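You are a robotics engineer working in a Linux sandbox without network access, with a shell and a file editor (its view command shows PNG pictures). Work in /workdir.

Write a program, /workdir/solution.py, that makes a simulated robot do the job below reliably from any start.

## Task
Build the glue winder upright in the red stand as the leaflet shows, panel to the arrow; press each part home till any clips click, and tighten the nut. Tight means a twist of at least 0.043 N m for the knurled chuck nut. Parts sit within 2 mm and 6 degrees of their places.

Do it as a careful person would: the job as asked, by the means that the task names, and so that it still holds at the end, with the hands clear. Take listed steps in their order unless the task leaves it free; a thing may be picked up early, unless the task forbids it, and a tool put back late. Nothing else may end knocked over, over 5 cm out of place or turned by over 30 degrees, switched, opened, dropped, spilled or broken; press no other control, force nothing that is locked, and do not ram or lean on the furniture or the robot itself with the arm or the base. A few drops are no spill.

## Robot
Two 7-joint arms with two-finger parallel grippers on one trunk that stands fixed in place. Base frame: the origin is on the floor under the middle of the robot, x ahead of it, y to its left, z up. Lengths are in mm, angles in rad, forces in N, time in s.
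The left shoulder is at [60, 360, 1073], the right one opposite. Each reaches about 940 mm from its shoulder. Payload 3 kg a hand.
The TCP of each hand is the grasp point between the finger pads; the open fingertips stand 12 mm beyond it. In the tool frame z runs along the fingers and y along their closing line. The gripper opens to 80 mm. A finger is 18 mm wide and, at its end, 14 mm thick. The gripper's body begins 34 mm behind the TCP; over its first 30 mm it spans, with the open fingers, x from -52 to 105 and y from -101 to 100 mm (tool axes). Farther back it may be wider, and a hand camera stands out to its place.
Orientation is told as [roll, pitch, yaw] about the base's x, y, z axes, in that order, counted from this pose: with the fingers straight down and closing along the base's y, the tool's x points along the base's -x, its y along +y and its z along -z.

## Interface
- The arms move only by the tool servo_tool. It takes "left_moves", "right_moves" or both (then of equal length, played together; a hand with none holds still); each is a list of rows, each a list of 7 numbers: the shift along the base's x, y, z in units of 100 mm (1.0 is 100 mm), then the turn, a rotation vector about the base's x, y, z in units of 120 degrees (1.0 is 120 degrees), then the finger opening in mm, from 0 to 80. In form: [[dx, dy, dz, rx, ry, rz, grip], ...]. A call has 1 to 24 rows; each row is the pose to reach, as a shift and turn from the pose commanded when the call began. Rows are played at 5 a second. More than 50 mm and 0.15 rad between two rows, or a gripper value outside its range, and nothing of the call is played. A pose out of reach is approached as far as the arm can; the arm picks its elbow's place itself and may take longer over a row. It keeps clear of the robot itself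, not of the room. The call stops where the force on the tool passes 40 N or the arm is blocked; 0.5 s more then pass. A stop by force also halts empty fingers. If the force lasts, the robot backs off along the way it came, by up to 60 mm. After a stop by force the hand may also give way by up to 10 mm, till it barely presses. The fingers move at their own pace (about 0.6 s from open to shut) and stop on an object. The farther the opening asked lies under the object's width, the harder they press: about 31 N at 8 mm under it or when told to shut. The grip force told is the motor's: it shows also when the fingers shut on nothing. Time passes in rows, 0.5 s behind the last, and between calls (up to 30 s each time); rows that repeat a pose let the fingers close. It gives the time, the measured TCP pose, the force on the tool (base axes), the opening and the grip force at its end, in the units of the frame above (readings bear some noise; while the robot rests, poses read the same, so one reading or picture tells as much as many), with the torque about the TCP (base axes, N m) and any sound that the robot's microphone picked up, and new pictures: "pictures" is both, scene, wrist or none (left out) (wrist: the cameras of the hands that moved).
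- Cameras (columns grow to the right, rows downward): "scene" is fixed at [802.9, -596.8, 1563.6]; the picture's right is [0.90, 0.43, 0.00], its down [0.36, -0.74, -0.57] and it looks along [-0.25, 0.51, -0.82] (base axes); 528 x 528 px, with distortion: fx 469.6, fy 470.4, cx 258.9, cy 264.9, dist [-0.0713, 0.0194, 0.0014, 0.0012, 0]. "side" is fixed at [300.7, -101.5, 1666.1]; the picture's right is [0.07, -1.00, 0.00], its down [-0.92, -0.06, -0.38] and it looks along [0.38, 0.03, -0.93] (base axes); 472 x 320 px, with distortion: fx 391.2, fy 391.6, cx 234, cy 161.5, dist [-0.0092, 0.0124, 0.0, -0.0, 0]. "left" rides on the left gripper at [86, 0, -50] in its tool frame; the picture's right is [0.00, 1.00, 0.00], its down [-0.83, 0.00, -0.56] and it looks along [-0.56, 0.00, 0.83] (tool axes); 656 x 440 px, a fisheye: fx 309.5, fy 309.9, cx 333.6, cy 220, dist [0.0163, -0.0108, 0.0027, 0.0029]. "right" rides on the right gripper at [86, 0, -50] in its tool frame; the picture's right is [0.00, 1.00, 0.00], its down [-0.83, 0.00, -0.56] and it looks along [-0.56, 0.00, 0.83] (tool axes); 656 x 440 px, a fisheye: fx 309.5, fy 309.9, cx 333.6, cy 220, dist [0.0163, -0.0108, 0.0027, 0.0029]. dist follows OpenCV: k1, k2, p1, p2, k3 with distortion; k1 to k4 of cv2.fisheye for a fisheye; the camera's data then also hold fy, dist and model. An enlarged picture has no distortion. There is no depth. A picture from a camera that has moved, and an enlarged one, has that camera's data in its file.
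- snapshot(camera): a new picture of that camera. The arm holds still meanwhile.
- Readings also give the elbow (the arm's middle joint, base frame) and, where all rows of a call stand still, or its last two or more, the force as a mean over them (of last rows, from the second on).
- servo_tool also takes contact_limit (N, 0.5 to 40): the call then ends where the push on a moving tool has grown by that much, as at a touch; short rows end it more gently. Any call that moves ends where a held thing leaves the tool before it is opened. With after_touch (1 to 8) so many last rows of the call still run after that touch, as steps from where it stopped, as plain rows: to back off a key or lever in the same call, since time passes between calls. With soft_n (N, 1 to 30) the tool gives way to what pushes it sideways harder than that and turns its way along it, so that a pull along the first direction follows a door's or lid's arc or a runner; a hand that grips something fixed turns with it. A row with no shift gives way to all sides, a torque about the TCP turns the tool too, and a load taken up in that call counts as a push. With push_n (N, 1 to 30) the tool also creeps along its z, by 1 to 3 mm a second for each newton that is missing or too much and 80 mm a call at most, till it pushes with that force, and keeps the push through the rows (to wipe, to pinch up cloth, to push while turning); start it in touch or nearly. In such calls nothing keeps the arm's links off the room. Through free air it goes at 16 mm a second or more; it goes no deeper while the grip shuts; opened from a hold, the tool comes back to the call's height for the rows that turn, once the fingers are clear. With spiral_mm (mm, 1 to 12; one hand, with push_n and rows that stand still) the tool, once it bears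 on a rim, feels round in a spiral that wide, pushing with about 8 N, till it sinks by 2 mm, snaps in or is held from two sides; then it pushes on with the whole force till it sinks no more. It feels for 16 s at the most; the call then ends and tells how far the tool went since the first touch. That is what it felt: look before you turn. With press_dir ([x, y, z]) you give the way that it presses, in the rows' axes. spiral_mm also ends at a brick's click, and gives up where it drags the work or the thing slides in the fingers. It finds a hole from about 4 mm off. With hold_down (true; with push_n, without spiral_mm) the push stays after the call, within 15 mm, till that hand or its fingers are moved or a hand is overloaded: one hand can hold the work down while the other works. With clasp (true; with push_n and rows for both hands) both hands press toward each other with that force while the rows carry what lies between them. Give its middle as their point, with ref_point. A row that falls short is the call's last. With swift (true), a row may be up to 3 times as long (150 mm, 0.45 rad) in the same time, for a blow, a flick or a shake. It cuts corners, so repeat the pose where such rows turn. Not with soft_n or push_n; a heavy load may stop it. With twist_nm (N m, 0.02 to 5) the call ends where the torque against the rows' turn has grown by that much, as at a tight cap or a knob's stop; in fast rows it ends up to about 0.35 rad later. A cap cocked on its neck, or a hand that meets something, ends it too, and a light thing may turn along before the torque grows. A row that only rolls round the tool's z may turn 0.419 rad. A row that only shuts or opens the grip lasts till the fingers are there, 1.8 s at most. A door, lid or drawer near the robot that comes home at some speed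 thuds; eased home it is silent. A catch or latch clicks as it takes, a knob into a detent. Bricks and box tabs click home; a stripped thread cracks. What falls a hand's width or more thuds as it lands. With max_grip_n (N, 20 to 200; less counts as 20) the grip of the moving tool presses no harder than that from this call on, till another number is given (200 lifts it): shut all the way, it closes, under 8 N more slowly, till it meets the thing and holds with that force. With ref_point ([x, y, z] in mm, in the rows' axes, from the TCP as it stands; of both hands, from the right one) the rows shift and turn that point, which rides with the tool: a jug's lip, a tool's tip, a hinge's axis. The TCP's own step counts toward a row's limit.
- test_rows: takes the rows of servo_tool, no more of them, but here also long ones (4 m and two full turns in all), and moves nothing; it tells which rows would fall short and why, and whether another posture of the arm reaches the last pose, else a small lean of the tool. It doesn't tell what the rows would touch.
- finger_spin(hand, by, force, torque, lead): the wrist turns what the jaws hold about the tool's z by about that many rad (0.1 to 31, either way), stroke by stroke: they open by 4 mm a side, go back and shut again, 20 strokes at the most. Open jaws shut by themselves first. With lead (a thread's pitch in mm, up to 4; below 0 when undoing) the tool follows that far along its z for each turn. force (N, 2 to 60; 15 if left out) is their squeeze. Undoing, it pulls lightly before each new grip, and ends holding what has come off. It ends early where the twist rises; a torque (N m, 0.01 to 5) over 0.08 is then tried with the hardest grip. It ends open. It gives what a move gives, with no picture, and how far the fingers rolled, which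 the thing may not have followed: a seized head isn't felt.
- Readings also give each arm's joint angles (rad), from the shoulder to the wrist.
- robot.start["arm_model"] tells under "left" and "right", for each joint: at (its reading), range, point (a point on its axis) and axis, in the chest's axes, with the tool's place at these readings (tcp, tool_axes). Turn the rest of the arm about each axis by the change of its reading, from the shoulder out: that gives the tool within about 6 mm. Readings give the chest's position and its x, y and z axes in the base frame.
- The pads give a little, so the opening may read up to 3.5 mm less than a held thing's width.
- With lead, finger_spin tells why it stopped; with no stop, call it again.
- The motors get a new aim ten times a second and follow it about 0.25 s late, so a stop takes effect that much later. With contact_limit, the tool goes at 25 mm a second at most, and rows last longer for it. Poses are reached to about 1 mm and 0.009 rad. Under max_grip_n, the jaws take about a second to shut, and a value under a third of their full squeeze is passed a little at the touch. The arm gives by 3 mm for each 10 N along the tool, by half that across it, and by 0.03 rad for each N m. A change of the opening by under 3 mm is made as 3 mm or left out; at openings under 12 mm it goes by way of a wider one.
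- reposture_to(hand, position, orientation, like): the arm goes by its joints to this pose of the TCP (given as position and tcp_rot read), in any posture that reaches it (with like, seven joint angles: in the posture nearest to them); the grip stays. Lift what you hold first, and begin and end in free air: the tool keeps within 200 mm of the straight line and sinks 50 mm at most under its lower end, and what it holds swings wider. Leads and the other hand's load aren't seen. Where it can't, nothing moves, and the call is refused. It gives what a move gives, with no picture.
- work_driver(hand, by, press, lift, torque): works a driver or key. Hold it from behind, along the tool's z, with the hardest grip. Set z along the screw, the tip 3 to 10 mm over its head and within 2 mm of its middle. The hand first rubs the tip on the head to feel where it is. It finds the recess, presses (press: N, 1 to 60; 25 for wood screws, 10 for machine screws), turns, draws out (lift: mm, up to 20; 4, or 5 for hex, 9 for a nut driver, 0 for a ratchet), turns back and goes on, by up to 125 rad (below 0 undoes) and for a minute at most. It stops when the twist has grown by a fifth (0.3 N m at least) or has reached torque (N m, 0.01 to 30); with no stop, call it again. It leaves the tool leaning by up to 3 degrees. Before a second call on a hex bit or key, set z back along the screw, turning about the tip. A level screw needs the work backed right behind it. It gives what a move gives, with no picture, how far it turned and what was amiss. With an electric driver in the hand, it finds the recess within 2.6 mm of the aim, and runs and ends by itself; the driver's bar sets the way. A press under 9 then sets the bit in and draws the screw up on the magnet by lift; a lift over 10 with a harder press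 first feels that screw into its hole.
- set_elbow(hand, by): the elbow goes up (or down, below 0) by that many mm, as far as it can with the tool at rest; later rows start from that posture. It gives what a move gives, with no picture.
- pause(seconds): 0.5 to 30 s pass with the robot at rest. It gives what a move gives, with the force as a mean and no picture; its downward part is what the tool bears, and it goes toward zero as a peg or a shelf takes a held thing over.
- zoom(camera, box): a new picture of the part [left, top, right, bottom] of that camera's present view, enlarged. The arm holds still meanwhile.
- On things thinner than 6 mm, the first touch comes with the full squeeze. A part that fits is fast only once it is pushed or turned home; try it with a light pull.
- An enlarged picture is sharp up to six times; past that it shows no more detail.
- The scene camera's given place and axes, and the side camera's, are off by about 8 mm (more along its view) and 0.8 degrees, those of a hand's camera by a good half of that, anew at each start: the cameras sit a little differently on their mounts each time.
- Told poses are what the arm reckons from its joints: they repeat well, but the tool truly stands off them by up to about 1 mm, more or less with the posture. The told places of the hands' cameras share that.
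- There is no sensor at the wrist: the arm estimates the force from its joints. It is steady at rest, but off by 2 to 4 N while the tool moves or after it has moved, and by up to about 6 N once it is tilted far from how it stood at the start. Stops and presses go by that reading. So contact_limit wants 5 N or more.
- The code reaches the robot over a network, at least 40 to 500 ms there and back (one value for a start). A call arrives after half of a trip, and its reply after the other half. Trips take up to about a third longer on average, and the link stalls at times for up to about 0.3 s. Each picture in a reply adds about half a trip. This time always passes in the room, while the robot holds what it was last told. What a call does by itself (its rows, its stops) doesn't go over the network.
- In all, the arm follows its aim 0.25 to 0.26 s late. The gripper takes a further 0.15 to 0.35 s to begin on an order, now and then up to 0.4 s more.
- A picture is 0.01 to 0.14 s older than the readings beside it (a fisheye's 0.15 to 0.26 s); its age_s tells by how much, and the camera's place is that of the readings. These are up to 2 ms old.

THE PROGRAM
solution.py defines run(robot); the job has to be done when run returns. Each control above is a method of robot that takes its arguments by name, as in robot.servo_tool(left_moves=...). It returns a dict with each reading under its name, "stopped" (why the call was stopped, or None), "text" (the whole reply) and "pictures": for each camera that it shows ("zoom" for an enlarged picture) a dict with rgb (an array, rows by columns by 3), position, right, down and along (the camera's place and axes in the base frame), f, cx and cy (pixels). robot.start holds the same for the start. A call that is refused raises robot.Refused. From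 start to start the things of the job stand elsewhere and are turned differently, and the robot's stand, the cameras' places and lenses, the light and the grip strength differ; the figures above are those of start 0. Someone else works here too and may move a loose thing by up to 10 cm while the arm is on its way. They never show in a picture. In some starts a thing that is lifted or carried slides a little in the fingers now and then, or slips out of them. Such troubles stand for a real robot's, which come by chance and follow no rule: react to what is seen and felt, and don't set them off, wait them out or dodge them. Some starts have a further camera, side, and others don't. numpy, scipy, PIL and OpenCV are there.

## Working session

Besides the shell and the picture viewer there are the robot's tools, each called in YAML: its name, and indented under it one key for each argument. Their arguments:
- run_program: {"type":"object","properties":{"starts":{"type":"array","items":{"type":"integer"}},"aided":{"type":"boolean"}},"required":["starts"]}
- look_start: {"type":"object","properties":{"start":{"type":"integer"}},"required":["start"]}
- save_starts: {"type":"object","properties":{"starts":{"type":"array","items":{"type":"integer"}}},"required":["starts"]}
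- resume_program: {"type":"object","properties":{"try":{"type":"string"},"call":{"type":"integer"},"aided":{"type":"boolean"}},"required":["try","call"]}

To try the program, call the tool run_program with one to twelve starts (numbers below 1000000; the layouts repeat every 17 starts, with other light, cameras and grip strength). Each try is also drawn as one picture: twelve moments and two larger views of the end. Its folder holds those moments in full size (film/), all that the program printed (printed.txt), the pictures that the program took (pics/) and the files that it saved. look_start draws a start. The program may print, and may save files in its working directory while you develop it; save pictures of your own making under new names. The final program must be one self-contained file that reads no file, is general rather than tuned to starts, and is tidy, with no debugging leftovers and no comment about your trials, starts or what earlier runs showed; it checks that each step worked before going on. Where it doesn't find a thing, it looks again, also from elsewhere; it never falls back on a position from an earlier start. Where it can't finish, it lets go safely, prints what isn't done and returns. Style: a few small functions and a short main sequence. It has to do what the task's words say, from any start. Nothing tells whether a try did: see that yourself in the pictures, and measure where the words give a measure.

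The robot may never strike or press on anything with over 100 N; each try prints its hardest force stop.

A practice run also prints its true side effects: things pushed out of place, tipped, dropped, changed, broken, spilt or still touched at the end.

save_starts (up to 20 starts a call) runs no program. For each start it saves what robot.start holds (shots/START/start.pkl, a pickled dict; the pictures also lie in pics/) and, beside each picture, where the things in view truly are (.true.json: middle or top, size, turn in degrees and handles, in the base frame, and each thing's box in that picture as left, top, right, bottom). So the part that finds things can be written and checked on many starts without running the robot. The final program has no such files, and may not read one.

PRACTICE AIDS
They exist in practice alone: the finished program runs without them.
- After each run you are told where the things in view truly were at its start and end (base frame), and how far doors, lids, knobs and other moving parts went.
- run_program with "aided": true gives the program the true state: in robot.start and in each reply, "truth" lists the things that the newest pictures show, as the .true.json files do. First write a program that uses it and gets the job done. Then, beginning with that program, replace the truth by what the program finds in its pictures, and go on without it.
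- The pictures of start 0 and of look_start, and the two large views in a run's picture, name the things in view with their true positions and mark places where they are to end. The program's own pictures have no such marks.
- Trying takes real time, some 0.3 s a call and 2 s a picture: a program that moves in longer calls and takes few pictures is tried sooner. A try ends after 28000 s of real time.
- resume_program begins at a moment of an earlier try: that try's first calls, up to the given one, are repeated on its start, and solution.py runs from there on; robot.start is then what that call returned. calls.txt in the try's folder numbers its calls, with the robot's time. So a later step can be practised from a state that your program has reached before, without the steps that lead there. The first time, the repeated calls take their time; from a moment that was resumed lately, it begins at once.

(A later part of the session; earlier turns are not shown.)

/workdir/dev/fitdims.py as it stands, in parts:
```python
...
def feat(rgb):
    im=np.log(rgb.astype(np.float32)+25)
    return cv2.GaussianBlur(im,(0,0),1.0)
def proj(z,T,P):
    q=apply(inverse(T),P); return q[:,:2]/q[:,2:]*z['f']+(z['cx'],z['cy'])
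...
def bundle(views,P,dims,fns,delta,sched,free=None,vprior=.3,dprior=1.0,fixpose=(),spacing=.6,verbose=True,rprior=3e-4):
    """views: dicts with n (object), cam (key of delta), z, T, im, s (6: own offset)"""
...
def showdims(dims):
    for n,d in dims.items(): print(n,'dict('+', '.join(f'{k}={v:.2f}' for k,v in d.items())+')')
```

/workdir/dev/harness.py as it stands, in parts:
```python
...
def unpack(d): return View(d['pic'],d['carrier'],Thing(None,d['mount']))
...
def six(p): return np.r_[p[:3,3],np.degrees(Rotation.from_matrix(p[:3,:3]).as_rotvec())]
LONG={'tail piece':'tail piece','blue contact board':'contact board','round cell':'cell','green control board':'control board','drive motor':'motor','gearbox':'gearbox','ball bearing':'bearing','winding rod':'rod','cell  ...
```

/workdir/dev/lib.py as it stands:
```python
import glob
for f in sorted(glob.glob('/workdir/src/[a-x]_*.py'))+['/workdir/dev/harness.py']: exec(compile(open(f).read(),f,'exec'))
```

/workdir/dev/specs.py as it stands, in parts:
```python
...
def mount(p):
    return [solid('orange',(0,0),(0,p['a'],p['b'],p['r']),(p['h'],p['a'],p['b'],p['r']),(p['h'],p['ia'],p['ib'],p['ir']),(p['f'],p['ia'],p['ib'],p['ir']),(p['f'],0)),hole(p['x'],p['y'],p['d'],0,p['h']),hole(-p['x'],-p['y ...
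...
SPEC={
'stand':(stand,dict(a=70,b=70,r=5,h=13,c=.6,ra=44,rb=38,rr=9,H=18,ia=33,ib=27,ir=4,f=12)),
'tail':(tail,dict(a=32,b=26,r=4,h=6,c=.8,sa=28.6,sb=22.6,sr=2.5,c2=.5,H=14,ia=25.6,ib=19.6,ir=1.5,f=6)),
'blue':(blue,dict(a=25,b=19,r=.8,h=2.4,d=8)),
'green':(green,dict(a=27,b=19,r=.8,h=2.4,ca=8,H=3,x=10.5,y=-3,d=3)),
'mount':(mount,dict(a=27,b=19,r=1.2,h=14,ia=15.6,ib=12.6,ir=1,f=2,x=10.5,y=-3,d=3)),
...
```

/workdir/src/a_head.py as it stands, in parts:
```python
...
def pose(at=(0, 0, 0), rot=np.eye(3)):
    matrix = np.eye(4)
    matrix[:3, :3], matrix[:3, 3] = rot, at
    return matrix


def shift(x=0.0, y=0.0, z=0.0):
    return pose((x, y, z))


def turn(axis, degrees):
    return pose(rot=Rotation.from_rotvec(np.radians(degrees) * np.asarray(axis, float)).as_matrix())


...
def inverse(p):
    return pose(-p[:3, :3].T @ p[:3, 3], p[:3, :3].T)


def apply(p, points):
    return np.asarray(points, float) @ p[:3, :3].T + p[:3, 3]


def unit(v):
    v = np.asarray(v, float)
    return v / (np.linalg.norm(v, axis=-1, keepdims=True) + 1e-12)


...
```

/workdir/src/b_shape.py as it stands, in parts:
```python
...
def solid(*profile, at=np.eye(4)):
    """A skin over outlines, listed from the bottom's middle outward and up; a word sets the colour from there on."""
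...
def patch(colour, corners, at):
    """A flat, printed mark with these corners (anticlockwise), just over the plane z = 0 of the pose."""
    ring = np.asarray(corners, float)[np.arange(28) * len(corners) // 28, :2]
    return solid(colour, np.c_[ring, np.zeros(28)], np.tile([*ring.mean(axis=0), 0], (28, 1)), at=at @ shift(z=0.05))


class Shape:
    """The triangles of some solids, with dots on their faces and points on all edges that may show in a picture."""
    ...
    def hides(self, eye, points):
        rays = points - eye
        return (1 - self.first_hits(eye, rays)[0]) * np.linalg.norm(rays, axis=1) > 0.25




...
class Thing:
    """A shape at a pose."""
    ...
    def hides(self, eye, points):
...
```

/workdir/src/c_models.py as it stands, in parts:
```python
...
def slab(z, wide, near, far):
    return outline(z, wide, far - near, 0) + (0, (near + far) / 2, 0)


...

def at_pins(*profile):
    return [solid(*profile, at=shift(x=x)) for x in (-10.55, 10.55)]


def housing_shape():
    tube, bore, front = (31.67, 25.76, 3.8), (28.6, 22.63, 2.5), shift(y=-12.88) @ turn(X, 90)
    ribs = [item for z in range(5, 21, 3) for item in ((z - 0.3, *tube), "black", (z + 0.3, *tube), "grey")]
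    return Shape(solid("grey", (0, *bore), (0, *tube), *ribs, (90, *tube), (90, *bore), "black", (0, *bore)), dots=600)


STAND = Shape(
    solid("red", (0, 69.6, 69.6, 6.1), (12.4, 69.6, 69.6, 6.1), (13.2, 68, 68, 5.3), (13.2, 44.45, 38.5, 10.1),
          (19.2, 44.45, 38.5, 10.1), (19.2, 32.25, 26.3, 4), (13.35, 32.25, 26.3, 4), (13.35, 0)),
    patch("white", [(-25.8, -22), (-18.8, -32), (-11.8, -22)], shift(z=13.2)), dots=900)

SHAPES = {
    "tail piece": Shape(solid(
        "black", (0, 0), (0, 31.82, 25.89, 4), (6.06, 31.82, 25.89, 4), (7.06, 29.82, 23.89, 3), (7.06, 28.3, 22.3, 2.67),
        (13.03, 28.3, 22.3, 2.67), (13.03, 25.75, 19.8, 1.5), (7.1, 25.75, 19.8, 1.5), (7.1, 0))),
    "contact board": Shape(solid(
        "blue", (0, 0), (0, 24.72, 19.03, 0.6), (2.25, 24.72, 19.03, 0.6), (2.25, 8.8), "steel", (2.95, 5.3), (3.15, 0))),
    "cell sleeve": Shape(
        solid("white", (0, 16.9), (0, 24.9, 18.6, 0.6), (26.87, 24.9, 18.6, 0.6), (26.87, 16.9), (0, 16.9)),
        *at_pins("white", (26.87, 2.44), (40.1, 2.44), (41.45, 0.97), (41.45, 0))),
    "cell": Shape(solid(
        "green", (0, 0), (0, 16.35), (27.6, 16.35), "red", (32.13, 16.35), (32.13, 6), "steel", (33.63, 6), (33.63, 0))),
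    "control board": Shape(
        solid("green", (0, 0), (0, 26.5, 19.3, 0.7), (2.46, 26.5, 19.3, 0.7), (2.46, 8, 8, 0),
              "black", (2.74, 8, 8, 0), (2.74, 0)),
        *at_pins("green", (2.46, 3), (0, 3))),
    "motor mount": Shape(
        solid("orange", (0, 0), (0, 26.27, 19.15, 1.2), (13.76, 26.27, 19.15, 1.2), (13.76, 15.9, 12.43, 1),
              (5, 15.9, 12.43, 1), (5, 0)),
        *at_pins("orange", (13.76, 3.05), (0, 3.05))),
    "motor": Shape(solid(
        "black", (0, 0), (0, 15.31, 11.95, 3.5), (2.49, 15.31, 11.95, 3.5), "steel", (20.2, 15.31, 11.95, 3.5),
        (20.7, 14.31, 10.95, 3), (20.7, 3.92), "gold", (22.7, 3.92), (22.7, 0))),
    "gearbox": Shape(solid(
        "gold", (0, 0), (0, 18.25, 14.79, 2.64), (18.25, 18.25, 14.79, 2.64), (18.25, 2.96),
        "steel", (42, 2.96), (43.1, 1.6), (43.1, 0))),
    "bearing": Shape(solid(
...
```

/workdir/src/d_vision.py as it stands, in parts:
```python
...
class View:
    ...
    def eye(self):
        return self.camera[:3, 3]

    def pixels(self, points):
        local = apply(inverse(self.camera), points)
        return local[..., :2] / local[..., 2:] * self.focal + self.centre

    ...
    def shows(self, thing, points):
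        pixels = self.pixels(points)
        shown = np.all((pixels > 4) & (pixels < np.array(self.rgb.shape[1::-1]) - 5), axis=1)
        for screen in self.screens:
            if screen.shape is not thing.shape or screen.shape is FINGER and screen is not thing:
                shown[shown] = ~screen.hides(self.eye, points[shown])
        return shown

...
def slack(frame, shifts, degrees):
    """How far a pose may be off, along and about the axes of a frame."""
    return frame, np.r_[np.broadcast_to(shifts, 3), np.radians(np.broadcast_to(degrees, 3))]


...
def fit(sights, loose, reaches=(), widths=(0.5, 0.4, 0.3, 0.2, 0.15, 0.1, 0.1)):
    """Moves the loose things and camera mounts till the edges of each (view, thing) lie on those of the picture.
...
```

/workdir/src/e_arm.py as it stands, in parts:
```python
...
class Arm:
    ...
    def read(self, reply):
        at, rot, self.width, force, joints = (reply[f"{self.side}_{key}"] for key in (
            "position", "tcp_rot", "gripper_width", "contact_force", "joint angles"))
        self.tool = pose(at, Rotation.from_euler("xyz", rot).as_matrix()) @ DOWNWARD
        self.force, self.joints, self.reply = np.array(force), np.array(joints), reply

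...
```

View /workdir/pics/m.png

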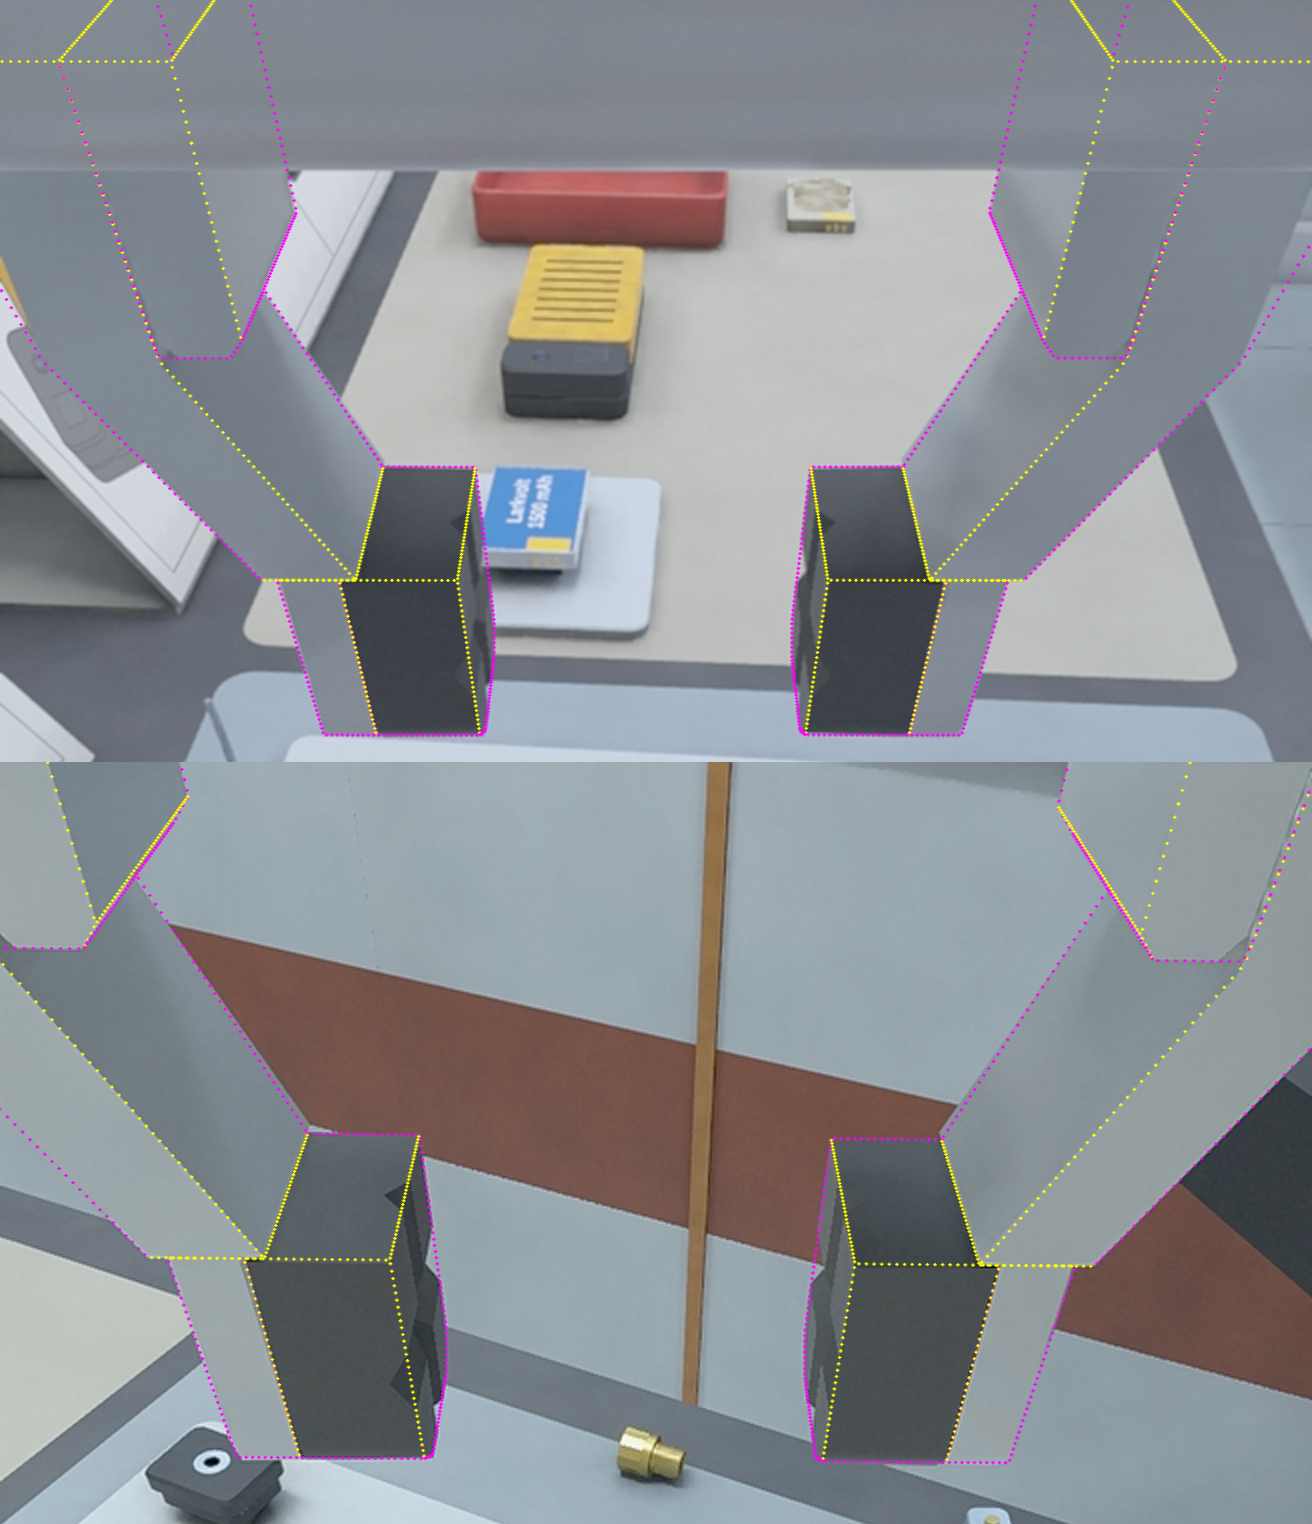

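```bash
cd /workdir && cat > dev/cal3.py <<'E'
exec(open('/workdir/dev/cal2.py').read().split("sd=pickle")[0])
views,P,dims,delta=pickle.load(open('dev/fit3.pkl','rb')); D2=pickle.load(open('dev/cal2.pkl','rb'))[2]
CAM=pose([86,0,-50],Rotation.from_matrix(np.array([[0,1,0],[-0.8275,0,-0.5615],[-0.5615,0,0.8275]]).T).as_matrix())
for v in views: v['im']=feat(v['z']['rgb'])
print({n:sum(v['n']==n for v in views) for n in P}, set(v['cam'] for v in views))
for s,w,z in pickle.load(open('dev/F.pkl','rb')):
    im=feat(z['rgb'])
    for k in (0,180):
        if w>79: w=w-0.0
        Pf=turn(Z,k)@shift(y=w/2); u=proj(z,CAM@delta[s],apply(Pf,[[0,5,3]]))[0]
        if 0<u[0]<656 and 5<w<79: views.append(dict(n='f',cam=s,z=z,T=inverse(Pf)@CAM,im=im,s=np.zeros(6),w=w,prior=.05,hide=lambda e,p:p[:,2]<-30))
P['f']=np.eye(4); dims['f']=D2['f']; dims['stand']=D2['stand']
fns={n:SPEC[n][0] for n in SPEC}; fns['f']=finger
free={n:list(d) for n,d in dims.items() if n not in('f','stand')}
bundle(views,P,dims,fns,delta,[.3,.3,.2,.2,.15,.15,.12,.1,.1],fixpose=['f'],free=free,rprior=3e-4,verbose=False)
showdims(dims); print({k:six(d) for k,d in delta.items()})
for n in P: print(n,six(P[n])[:3],'%.2f'%np.mean([v['score'] for v in views if v['n']==n]))
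E
time python3 dev/cal3.py
```

```text
{'bearing': 3, 'nose': 3, 'housing': 4, 'motor': 3, 'stand': 17, 'nut': 3, 'gearbox': 3, 'rod': 3, 'green': 3, 'blue': 2, 'chuck': 3, 'tail': 3, 'sleeve': 3, 'cell': 3, 'collet': 3, 'mount': 4} {'left', 'right'}
bearing dict(d=12.67, h=5.22, c=0.01, o=10.05, m=6.55, i=4.78)
nose dict(a=31.97, b=25.94, r=4.06, h=5.83, H=10.90, c=0.99, sa=28.27, sb=22.21, sr=2.99, w=10.30, i=4.42)
housing dict(a=31.93, b=26.03, r=3.93, h=89.87, ia=28.81, ib=22.77, ir=2.48)
motor dict(a=15.44, b=12.05, r=3.53, k=2.51, h=20.85, c=0.50, d=3.95, H=22.85)
stand dict(a=70.00, b=69.98, r=6.16, h=13.25, c=0.81, ra=44.65, rb=38.64, rr=10.09, H=19.27, ia=32.42, ib=26.47, ir=4.05, f=13.38)
nut dict(d=15.87, D=15.99, H=15.59, c=5.58, e=0.97, i=3.01, j=9.00)
gearbox dict(a=18.41, b=14.90, r=2.69, h=18.35, d=2.98, H=43.36, t=1.09, td=1.60)
rod dict(d=1.86, H=94.24, t=4.51, td=1.44)
green dict(a=26.60, b=19.39, r=0.72, h=2.47, ca=8.07, H=2.76, x=10.58, y=0.01, d=3.01)
blue dict(a=24.91, b=19.15, r=0.62, h=2.28, d=8.77)
chuck dict(d=12.64, h=10.03, t=9.12, H=18.68, i=5.03, j=5.00)
tail dict(a=31.95, b=26.00, r=4.02, h=7.09, c=1.01, sa=28.42, sb=22.41, sr=2.68, c2=0.01, H=13.09, ia=25.86, ib=19.88, ir=1.51, f=7.14)
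sleeve dict(a=24.96, b=18.69, r=0.43, h=27.08, d=16.99, pd=2.45, H=41.78, t=1.36, td=0.97, x=10.58, y=0.01)
cell dict(d=16.43, g=27.73, h=32.26, n=6.03, H=33.78)
mount dict(a=26.36, b=19.23, r=1.14, h=13.88, ia=15.96, ib=12.48, ir=0.99, f=5.06, x=10.64, y=0.03, d=3.06)
collet dict(d=4.89, h=9.46, D=6.27, H=13.15, i=3.85)
f dict(x=0.05, x5=0.09, z0=-4.89, z1=10.46, z2=12.49, w=17.08, wt=10.64, y0=-0.01, y1=9.45, y2=14.21, y3=14.41, a3=8.13, b3=15.65, z4=-22.05, w4=20.97, a4=17.37, b4=25.13, z5=-37.24, w5=19.66, a5=17.78, b5=28.42, c5=11.50, z6=-23.23, w6=20.32, c6=12.68)
{'left': array([ 1.837,  0.31 , -5.439, -0.425, -0.115,  0.163]), 'right': array([ 1.477,  0.777,  4.22 , -0.175,  0.449, -0.076])}
bearing [ 666.531 -223.733  752.274] 0.67
nose [ 715.935 -273.22   749.845] 0.62
housing [780.422 -58.744 758.252] 0.62
motor [582.777 -87.212 739.761] 0.62
stand [665.098 -62.659 740.69 ] 0.60
nut [ 628.149 -274.526  739.853] 0.62
gearbox [ 595.196 -138.     739.149] 0.62
rod [802.693 -87.177 744.016] 0.46
green [541.674  85.036 753.78 ] 0.74
blue [505.637 -55.774 752.775] 0.61
chuck [ 777.402 -365.243  747.699] 0.52
tail [647.981  50.931 746.541] 0.72
sleeve [ 532.095 -165.612  749.291] 0.61
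cell [406.216 -14.104 748.181] 0.59
collet [ 803.599 -216.715  744.381] 0.63
mount [665.203 110.791 744.962] 0.65
f [-0.  0.  0.] 0.56
real	0m7.410s
user	0m9.897s
sys	0m1.017s
```

```bash
cd /workdir && python3 - <<'E'
s=open('src/c_models.py').read()
a=s.index('def at_pins'); b=s.index('PAD = ')
s=s[:a]+'''def at_pins(*profile):
    return [solid(*profile, at=shift(x=x)) for x in (-10.6, 10.6)]


def housing_shape():
    tube, bore, front = (32, 26, 4), (28.8, 22.8, 2.5), shift(y=-13) @ turn(X, 90)
    ribs = [item for z in range(5, 21, 3) for item in ((z - 0.3, *tube), "black", (z + 0.3, *tube), "grey")]
    return Shape(solid("grey", (0, *bore), (0, *tube), *ribs, (90, *tube), (90, *bore), "black", (0, *bore)), dots=600)


STAND = Shape(
    solid("red", (0, 70, 70, 6.1), (12.45, 70, 70, 6.1), (13.25, 68.4, 68.4, 5.3), (13.25, 44.6, 38.6, 10.1),
          (19.25, 44.6, 38.6, 10.1), (19.25, 32.45, 26.45, 4), (13.3, 32.45, 26.45, 4), (13.3, 0)),
    patch("white", [(-26, -22.1), (-19, -32.2), (-12, -22.1)], shift(z=13.25)), dots=900)

SHAPES = {
    "tail piece": Shape(solid(
        "black", (0, 0), (0, 32, 26, 4), (6.1, 32, 26, 4), (7.1, 30, 24, 3), (7.1, 28.4, 22.4, 2.7),
        (13.1, 28.4, 22.4, 2.7), (13.1, 25.9, 19.9, 1.5), (7.1, 25.9, 19.9, 1.5), (7.1, 0))),
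    "contact board": Shape(solid(
        "blue", (0, 0), (0, 24.95, 19.15, 0.6), (2.3, 24.95, 19.15, 0.6), (2.3, 8.8), "steel", (3, 5.3), (3.2, 0))),
    "cell sleeve": Shape(
        solid("white", (0, 17), (0, 25, 18.75, 0.5), (27.1, 25, 18.75, 0.5), (27.1, 17), (0, 17)),
        *at_pins("white", (27.1, 2.45), (40.4, 2.45), (41.8, 1), (41.8, 0))),
    "cell": Shape(solid(
        "green", (0, 0), (0, 16.45), (27.75, 16.45), "red", (32.3, 16.45), (32.3, 6), "steel", (33.8, 6), (33.8, 0))),
    "control board": Shape(
        solid("green", (0, 0), (0, 26.6, 19.4, 0.7), (2.45, 26.6, 19.4, 0.7), (2.45, 8, 8, 0),
              "black", (2.75, 8, 8, 0), (2.75, 0)),
        *at_pins("green", (2.45, 3), (0, 3))),
    "motor mount": Shape(
        solid("orange", (0, 0), (0, 26.4, 19.25, 1.15), (13.9, 26.4, 19.25, 1.15), (13.9, 16, 12.5, 1),
              (5, 16, 12.5, 1), (5, 0)),
        *at_pins("orange", (13.9, 3.05), (0, 3.05))),
    "motor": Shape(solid(
        "black", (0, 0), (0, 15.45, 12.05, 3.5), (2.5, 15.45, 12.05, 3.5), "steel", (20.35, 15.45, 12.05, 3.5),
        (20.85, 14.45, 11.05, 3), (20.85, 4), "gold", (22.85, 4), (22.85, 0))),
    "gearbox": Shape(solid(
        "gold", (0, 0), (0, 18.4, 14.9, 2.7), (18.35, 18.4, 14.9, 2.7), (18.35, 3),
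        "steel", (42.3, 3), (43.4, 1.6), (43.4, 0))),
    "bearing": Shape(solid(
        "steel", (0, 4.8), (0, 12.7), (5.2, 12.7), (5.2, 10.05), "blue", (5.2, 6.55), "steel", (5.2, 4.8), (0, 4.8))),
    "housing": housing_shape(),
    "nose piece": Shape(solid(
        "black", (0, 4.4), (0, 28.3, 22.25, 3), (5.85, 28.3, 22.25, 3), (5.85, 32, 26, 4), (9.9, 32, 26, 4),
        (10.9, 30, 24, 3), (10.9, 10.3), "steel", (10.9, 4.4), "black", (0, 4.4))),
    "chuck body": Shape(solid(
        "gold", (0, 5), (0, 12.65), (10, 12.65), (10, 9.1), (18.7, 9.1), (18.7, 5.5), (0, 5))),
    "collet": Shape(solid(
        "steel", (0, 0), (0, 4.9), (9.45, 4.9), "copper", (9.45, 6.3), (13.15, 6.3), (13.15, 3.85), (11, 2.2), (11, 0))),
    "rod": Shape(solid("steel", (0, 0), (0, 1.86), (89.7, 1.86), (94.2, 1.45), (94.2, 0))),
    "nut": Shape(solid("blue", (0, 9), (0, 15.95), (15.6, 15.95), (15.6, 5.6), (14.6, 3), (0, 9))),
}

FINGER = Shape(
    solid("black", slab(-4.9, 0, 5, 5), slab(-4.9, 17.1, 0, 9.45), slab(10.45, 17.1, 0, 9.45), slab(12.5, 10.65, 0, 9.45),
          slab(12.5, 0, 5, 5)),
    solid("white", slab(-4.9, 17.1, 9.45, 14.4), slab(10.45, 17.1, 9.45, 14.2), slab(12.5, 10.65, 9.45, 14.2),
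          slab(12.5, 0, 12, 12)),
    solid("white", slab(-37.2, 19.7, 17.8, 28.4), slab(-22.05, 21, 17.4, 25.1), slab(-4.9, 17.1, 8.15, 15.65)),
    solid("white", slab(-37.2, 19.7, 11.5, 17.8), slab(-23.2, 21, 11.5, 17.4), slab(-22.05, 20.3, 12.7, 17.4),
          slab(-22.05, 0, 15, 15)), spacing=0.7)
'''+s[b:]
open('src/c_models.py','w').write(s)
E
sed -i 's/x for x in \[0\]//' dev/cal1.py; python3 dev/cal1.py | grep -v runs | cut -c1-175
```

```text
l m [-4.82 -4.32 -7.97 -0.19  0.11  0.1 ] dm [ 0.11 -0.2   0.07 -0.11 -0.05  0.01] S [593.64 -63.5  740.49 -44.91] F 0.54 0.53 [0.23 0.6  0.52] [0.35 0.57 0.61] 0.8s
r m [ -0.12  -0.49 -10.54   0.18   0.03  -0.02] dm [-0.14 -0.24  0.05 -0.13  0.05 -0.07] S [592.81 -63.29 739.56 -44.93] F 0.56 0.55 [0.42 0.39 0.58] [0.59 0.59 0.6 ] 0.7s
l m [-1.01  0.35  6.01 -0.36 -0.41 -0.3 ] dm [-0.13  0.01 -0.01  0.01  0.02 -0.08] S [593.96 -63.51 740.52 -44.85] F 0.53 0.51 [0.62 0.57 0.54] [0.61 0.6  0.59] 0.8s
r m [ 0.98  2.42  0.98  0.18 -0.19 -0.16] dm [ 0.18 -0.05  0.   -0.02 -0.08  0.04] S [593.56 -63.31 739.79 -44.94] F 0.53 0.53 [0.55 0.53 0.39] [0.63 0.58 0.55] 0.7s
l m [-5.   -2.42 -1.93  0.24 -0.15 -0.04] dm [ 0.01  0.09 -0.    0.04  0.    0.02] S [594.44   7.42 740.19 -44.94] F 0.54 0.54 [0.55 0.61 0.61] [0.6  0.62 0.61] 0.7s
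r m [ 2.62  1.07  0.88 -0.3   0.16  0.15] dm [ 0.02 -0.22  0.05 -0.13 -0.04 -0.06] S [594.15   7.38 740.46 -44.91] F 0.52 0.50 [0.39 0.57 0.45] [0.6  0.54 0.53] 0.8s
l m [-1.9   0.47  7.09 -0.37  0.01 -0.03] dm [ 0.11  0.03  0.04 -0.   -0.04  0.06] S [664.87   7.25 739.57 -45.01] F 0.53 0.52 [0.61 0.56 0.57] [0.62 0.59 0.58] 0.8s
r m [2.4  1.16 6.2  0.69 0.14 0.08] dm [ 0.07  0.23 -0.14  0.17 -0.01  0.04] S [664.67   7.47 739.95 -45.06] F 0.56 0.54 [0.11 0.61 0.58] [0.45 0.53 0.56] 0.8s
l m [-0.65 -1.77 11.05  0.    0.27 -0.15] dm [ 0.13  0.08 -0.07  0.07 -0.06  0.03] S [629.39 113.04 740.07 -45.01] F 0.52 0.52 [0.43 0.37 0.54] [0.63 0.54 0.63] 0.7s
r m [-0.55 -1.77 -3.03 -0.26 -0.03 -0.65] dm [ 0.31  0.02 -0.07  0.03 -0.16  0.05] S [629.59 113.03 740.26 -44.98] F 0.56 0.55 [0.3  0.37 0.18] [0.31 0.59 0.56] 0.7s
l m [-1.96  0.75  0.71 -0.54 -0.69  0.02] dm [-0.02 -0.18  0.07 -0.12 -0.03 -0.06] S [664.22  78.13 739.76 -44.95] F 0.58 0.56 [0.56 0.57 0.36] [0.63 0.54 0.61] 0.7s
r m [-3.4  -2.03 -3.68 -0.46 -0.06  0.25] dm [ 0.01 -0.06 -0.04 -0.02 -0.06 -0.07] S [665.33  77.3  741.33 -44.86] F 0.58 0.55 [0.63 0.55 0.2 ] [0.6  0.54 0.56] 0.7s
l m [-1.51 -1.71 -4.21  0.05 -0.28  0.14] dm [ 0.14  0.02 -0.07  0.03 -0.08  0.01] S [699.53 -28.68 739.97 -44.98] F 0.55 0.54 [0.43 0.5  0.4 ] [0.65 0.6  0.64] 0.7s
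r m [-2.53  2.04 -4.07  0.2  -0.1  -0.3 ] dm [ 0.06 -0.32  0.07 -0.18 -0.06 -0.05] S [700.2  -29.48 740.41 -45.  ] F 0.58 0.54 [0.18 0.61 0.33] [0.4  0.5  0.37] 0.7s
l m [-0.3  -4.68 -4.02  0.19 -0.45  0.02] dm [ 0.33  0.06 -0.05  0.04 -0.12  0.11] S [594.51 -63.48 740.91 -45.09] F 0.52 0.51 [0.31 0.48 0.6 ] [0.56 0.52 0.55] 0.7s
r m [ -0.91   0.02 -10.88  -0.39   0.41  -0.09] dm [ 0.56  0.13  0.06  0.05 -0.21  0.22] S [594.38 -64.23 739.54 -45.15] F 0.55 0.52 [0.33 0.25 0.5 ] [0.56 0.6  0.54] 0.7s
l m [ 4.17  3.05 -4.71 -0.16 -0.79  0.42] dm [ 0.41  0.06  0.13 -0.01 -0.17  0.17] S [628.8   42.37 739.32 -45.2 ] F 0.53 0.51 [0.51 0.26 0.56] [0.45 0.55 0.55] 0.7s
r m [-0.7  -0.77 -6.04 -0.09  0.13  0.17] dm [ 0.07 -0.15  0.07 -0.09 -0.03  0.01] S [629.56  42.38 740.45 -45.04] F 0.54 0.53 [0.35 0.61 0.51] [0.38 0.61 0.57] 0.7s
l m [-1.62  3.4  -3.13  0.31  0.33  0.15] dm [-0.12 -0.02  0.02 -0.01  0.03 -0.05] S [674.95 -14.84 740.29 -89.92] F 0.55 0.54 [0.54 0.62 0.6 ] [0.6  0.6  0.62] 0.7s
r m [ -0.98  -0.93 -10.95   0.15   0.11  -0.44] dm [ 0.26 -0.23  0.06 -0.13 -0.15  0.02] S [674.93 -15.89 739.87 -90.06] F 0.50 0.50 [0.57 0.48 0.23] [0.6  0.53 0.59] 0.7s
l m [ 0.17 -4.97 -5.97  0.04  0.31  0.46] dm [-0.38  0.42 -0.22  0.25  0.04 -0.35] S [ 575.13 -314.64  740.18  -89.69] F 0.55 0.44 [0.24 0.6  0.5 ] [0.54 0.51 0.62] 0.7s
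r m [-1.59  5.19 10.65 -0.46  0.01  0.06] dm [ 0.22 -0.27  0.09 -0.18 -0.11  0.04] S [ 576.1  -314.75  741.82  -90.06] F 0.54 0.52 [0.33 0.6  0.28] [0.55 0.5  0.47] 0.8s
l m [-0.56  1.14  2.39  0.26 -0.29 -0.  ] dm [-0.08  0.28 -0.15  0.19  0.04 -0.01] S [ 574.79 -364.93  739.19  -90.04] F 0.59 0.59 [0.49 0.45] [0.66 0.67] 0.6s
r m [-2.42  3.89  2.22  0.24  0.22  0.1 ] dm [ 0.34  0.16 -0.06  0.11 -0.12  0.16] S [ 575.29 -364.89  739.63  -90.13] F 0.54 0.51 [0.14 0.41 0.59] [0.58 0.53 0.48] 0.7s
```

```bash
cd /workdir && cat > dev/col1.py <<'E'
__name__='x'
exec(open('/workdir/dev/cal1.py').read())
res=pickle.load(open('dev/cal1.pkl','rb'))
def true_pose(t,shape):
    R=turn(Z,t['yaw'])@turn(X,t['tilt']); return shift(*t['centre'])@R@shift(*-shape.middle)
rows=[]
for f in sorted(glob.glob('runs/010_start*/survey.pkl')):
    o=pickle.load(open(f,'rb')); white={}
    for s,d in o['stand']:
        v=unpack(d); v.mount.pose=res[f,s][0]; u=v.pixels(apply(res[f,s][1],[[-19,-25.5,13.25]]))[0].astype(int); white.setdefault(s,[]).append(v.rgb[u[1]-2:u[1]+3,u[0]-2:u[0]+3].reshape(-1,3).mean(0))
    med={s:np.median(np.concatenate([d['pic']['rgb'][::8,::8].reshape(-1,3) for a,c,d in o['tiles'] if a==s] or [np.zeros((1,3))]),0) for s in white}
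    print(f[9:16],*[f'{s} {np.round(w).astype(int).tolist()} med {med[s]}' for s,w in white.items()])
    for s,c,d in o['tiles']:
        v=unpack(d); v.mount.pose=res[f,s][0]
        things={LONG[n]:Thing(SHAPES[LONG[n]],true_pose(t,SHAPES[LONG[n]])) for n,t in o['truth'].items() if n in LONG and not(LONG[n] in('chuck body','cell') and t['tilt']>30)}
        things['stand']=Thing(STAND,res[f,s][1].copy())
        for n,t in things.items():
            u=v.pixels(t.middle)
            if u.min()<40 or u.max()>616: continue
            sc=fit([(v,t)],{t:slack(pose(t.middle),1.5,2)},(2,))[0]
            P=t.dots; ok=(np.sum(unit(v.eye-P)*(t.shape.normals@t.pose[:3,:3].T),1)>.25)&~t.hides(v.eye,P)&v.shows(t,P)
            u=np.round(v.pixels(P[ok])).astype(int); im=cv2.GaussianBlur(v.rgb,(0,0),.8)
            rows.append((f,s,n,sc,t.shape.dot_colours[ok],im[u[:,1],u[:,0]],np.mean(white[s],0),(t.shape.normals@t.pose[:3,:3].T)[ok,2]))
pickle.dump(rows,open('dev/col1.pkl','wb'))
import collections
D=collections.defaultdict(list)
for f,s,n,sc,cn,rgb,w,nz in rows:
    D[n,'score'].append(sc)
    for c in set(cn):
        if (cn==c).sum()>=3: D[n,c].append(np.median(rgb[cn==c]/w,0))
for k in sorted(D):
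    a=np.array(D[k])
    if k[1]=='score': print(k,len(a),np.percentile(a,[0,10,50,90])); continue
    hsv=cv2.cvtColor(a[None].astype(np.float32),cv2.COLOR_RGB2HSV)[0]; hsv[:,0]=(hsv[:,0]+30)%360-30
    print('   ',k[1],len(a),'H',np.percentile(hsv[:,0],[2,50,98]).round(),'S',np.percentile(hsv[:,1],[2,50,98]),'V',np.percentile(hsv[:,2],[2,50,98]))
E
time python3 dev/col1.py
```

```text
start18 left [[245, 255, 255], [200, 211, 217], [173, 188, 200]] med [ 93. 107. 124.] right [[190, 199, 206], [158, 163, 167], [203, 218, 233]] med [112. 128. 146.]
start19 left [[248, 254, 255], [188, 201, 200], [202, 221, 223]] med [ 89. 105. 114.] right [[212, 236, 241], [160, 180, 182], [223, 249, 255]] med [118. 143. 162.]
start20 left [[244, 247, 248], [205, 212, 207], [217, 232, 231]] med [110. 125. 137.] right [[206, 212, 206], [166, 173, 167], [221, 232, 231]] med [122. 137. 145.]
start21 left [[254, 255, 255], [237, 248, 254], [231, 245, 253]] med [145. 167. 193.] right [[254, 254, 254], [217, 236, 243], [255, 255, 255]] med [143. 170. 195.]
start22 left [[240, 241, 242], [212, 229, 233], [195, 216, 224]] med [119. 140. 160.] right [[196, 226, 236], [145, 169, 178], [210, 245, 254]] med [123. 156. 176.]
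start23 left [[230, 244, 248], [193, 209, 212], [174, 190, 196]] med [109. 129. 148.] right [[212, 223, 220], [170, 177, 174], [247, 254, 253]] med [121. 140. 151.]
start24 left [[254, 254, 254], [218, 227, 234], [181, 194, 203]] med [118. 137. 160.] right [[202, 210, 217], [161, 167, 171], [207, 219, 230]] med [118. 135. 151.]
start25 left [[235, 232, 229], [227, 230, 227], [211, 222, 222]] med [ 95. 109. 114.] right [[238, 244, 242], [208, 219, 213], [241, 253, 254]] med [157. 178. 191.]
start26 left [[213, 216, 225], [186, 198, 211], [163, 179, 197]] med [103. 120. 145.] right [[227, 237, 243], [176, 184, 189], [217, 229, 240]] med [135. 152. 167.]
start29 left [[245, 254, 254], [204, 216, 211], [212, 232, 236]] med [123. 145. 161.] right [[203, 220, 222], [164, 180, 184], [207, 227, 232]] med [123. 145. 163.]
start31 left [[195, 197, 190], [200, 201, 193], [230, 229, 227]] med [0. 0. 0.] right [[218, 235, 238], [205, 222, 222], [206, 226, 228]] med [120. 144. 162.]
start33 left [[203, 214, 213], [190, 199, 197]] med [0. 0. 0.] right [[215, 227, 229], [154, 163, 165], [204, 217, 221]] med [109. 125. 141.]
    blue 30 H [221. 222. 226.] S [0.37 0.52 0.65] V [0.66 0.81 0.91]
('bearing', 'score') 30 [0.33 0.39 0.47 0.61]
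    steel 30 H [211. 218. 235.] S [0.11 0.22 0.32] V [0.69 0.82 1.04]
    green 29 H [143. 151. 159.] S [0.44 0.56 0.75] V [0.19 0.35 0.48]
    red 31 H [-3.  0.  2.] S [0.39 0.6  0.67] V [0.67 0.81 0.94]
('cell', 'score') 31 [0.48 0.55 0.61 0.67]
    steel 31 H [-28.   7. 319.] S [0.05 0.11 0.24] V [0.63 0.79 1.22]
('cell sleeve', 'score') 33 [0.34 0.52 0.62 0.73]
    white 33 H [124. 208. 227.] S [0.01 0.04 0.07] V [0.64 0.88 1.04]
    copper 33 H [16. 21. 29.] S [0.28 0.44 0.53] V [0.5  0.59 0.85]
('collet', 'score') 33 [0.4  0.46 0.5  0.59]
    steel 32 H [194. 216. 264.] S [0.02 0.25 0.3 ] V [0.28 0.52 0.79]
    blue 40 H [217. 219. 224.] S [0.26 0.59 0.73] V [0.58 0.67 0.87]
('contact board', 'score') 40 [0.55 0.57 0.62 0.7 ]
    steel 40 H [189. 215. 219.] S [0.11 0.21 0.26] V [0.61 0.8  1.09]
    black 37 H [155. 196. 217.] S [0.09 0.2  0.35] V [0.19 0.26 0.39]
    green 37 H [144. 155. 179.] S [0.15 0.5  0.61] V [0.36 0.46 0.74]
('control board', 'score') 37 [0.57 0.59 0.64 0.71]
    gold 34 H [42. 47. 52.] S [0.33 0.48 0.67] V [0.29 0.45 1.17]
('gearbox', 'score') 34 [0.54 0.59 0.66 0.73]
    steel 33 H [  3. 212. 237.] S [0.02 0.14 0.29] V [0.33 0.49 0.61]
    black 32 H [207. 213. 219.] S [0.14 0.27 0.46] V [0.09 0.23 0.67]
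    grey 34 H [203. 213. 218.] S [0.11 0.17 0.21] V [0.51 0.6  0.92]
('housing', 'score') 34 [0.32 0.4  0.48 0.57]
    black 36 H [203. 212. 217.] S [0.21 0.31 0.44] V [0.15 0.31 0.43]
    gold 39 H [31. 43. 57.] S [0.09 0.35 0.51] V [0.45 0.75 1.17]
('motor', 'score') 39 [0.34 0.43 0.49 0.6 ]
    steel 39 H [ 18. 214. 219.] S [0.03 0.27 0.35] V [0.39 0.64 1.06]
    orange 27 H [19. 27. 31.] S [0.37 0.6  0.72] V [0.34 0.45 0.72]
('motor mount', 'score') 27 [0.6  0.66 0.72 0.76]
    black 35 H [215. 220. 230.] S [0.11 0.15 0.23] V [0.24 0.3  0.38]
('nose piece', 'score') 35 [0.52 0.55 0.61 0.72]
    steel 35 H [ -1. 216. 222.] S [0.01 0.14 0.21] V [0.77 0.98 1.2 ]
    blue 35 H [218. 221. 223.] S [0.6  0.69 0.78] V [0.43 0.61 0.94]
('nut', 'score') 35 [0.54 0.61 0.65 0.72]
('rod', 'score') 29 [0.34 0.39 0.49 0.62]
    steel 29 H [211. 215. 218.] S [0.19 0.22 0.27] V [0.56 0.68 0.79]
    red 43 H [-0.  6.  7.] S [0.39 0.58 0.63] V [0.54 0.68 0.76]
('stand', 'score') 43 [0.56 0.58 0.61 0.64]
    white 37 H [-10.  14. 168.] S [0.01 0.03 0.07] V [0.93 1.06 1.17]
    black 31 H [208. 216. 225.] S [0.16 0.25 0.36] V [0.1  0.17 0.21]
('tail piece', 'score') 31 [0.3  0.42 0.54 0.58]
real	0m17.368s
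user	0m28.143s
sys	0m0.874s
```

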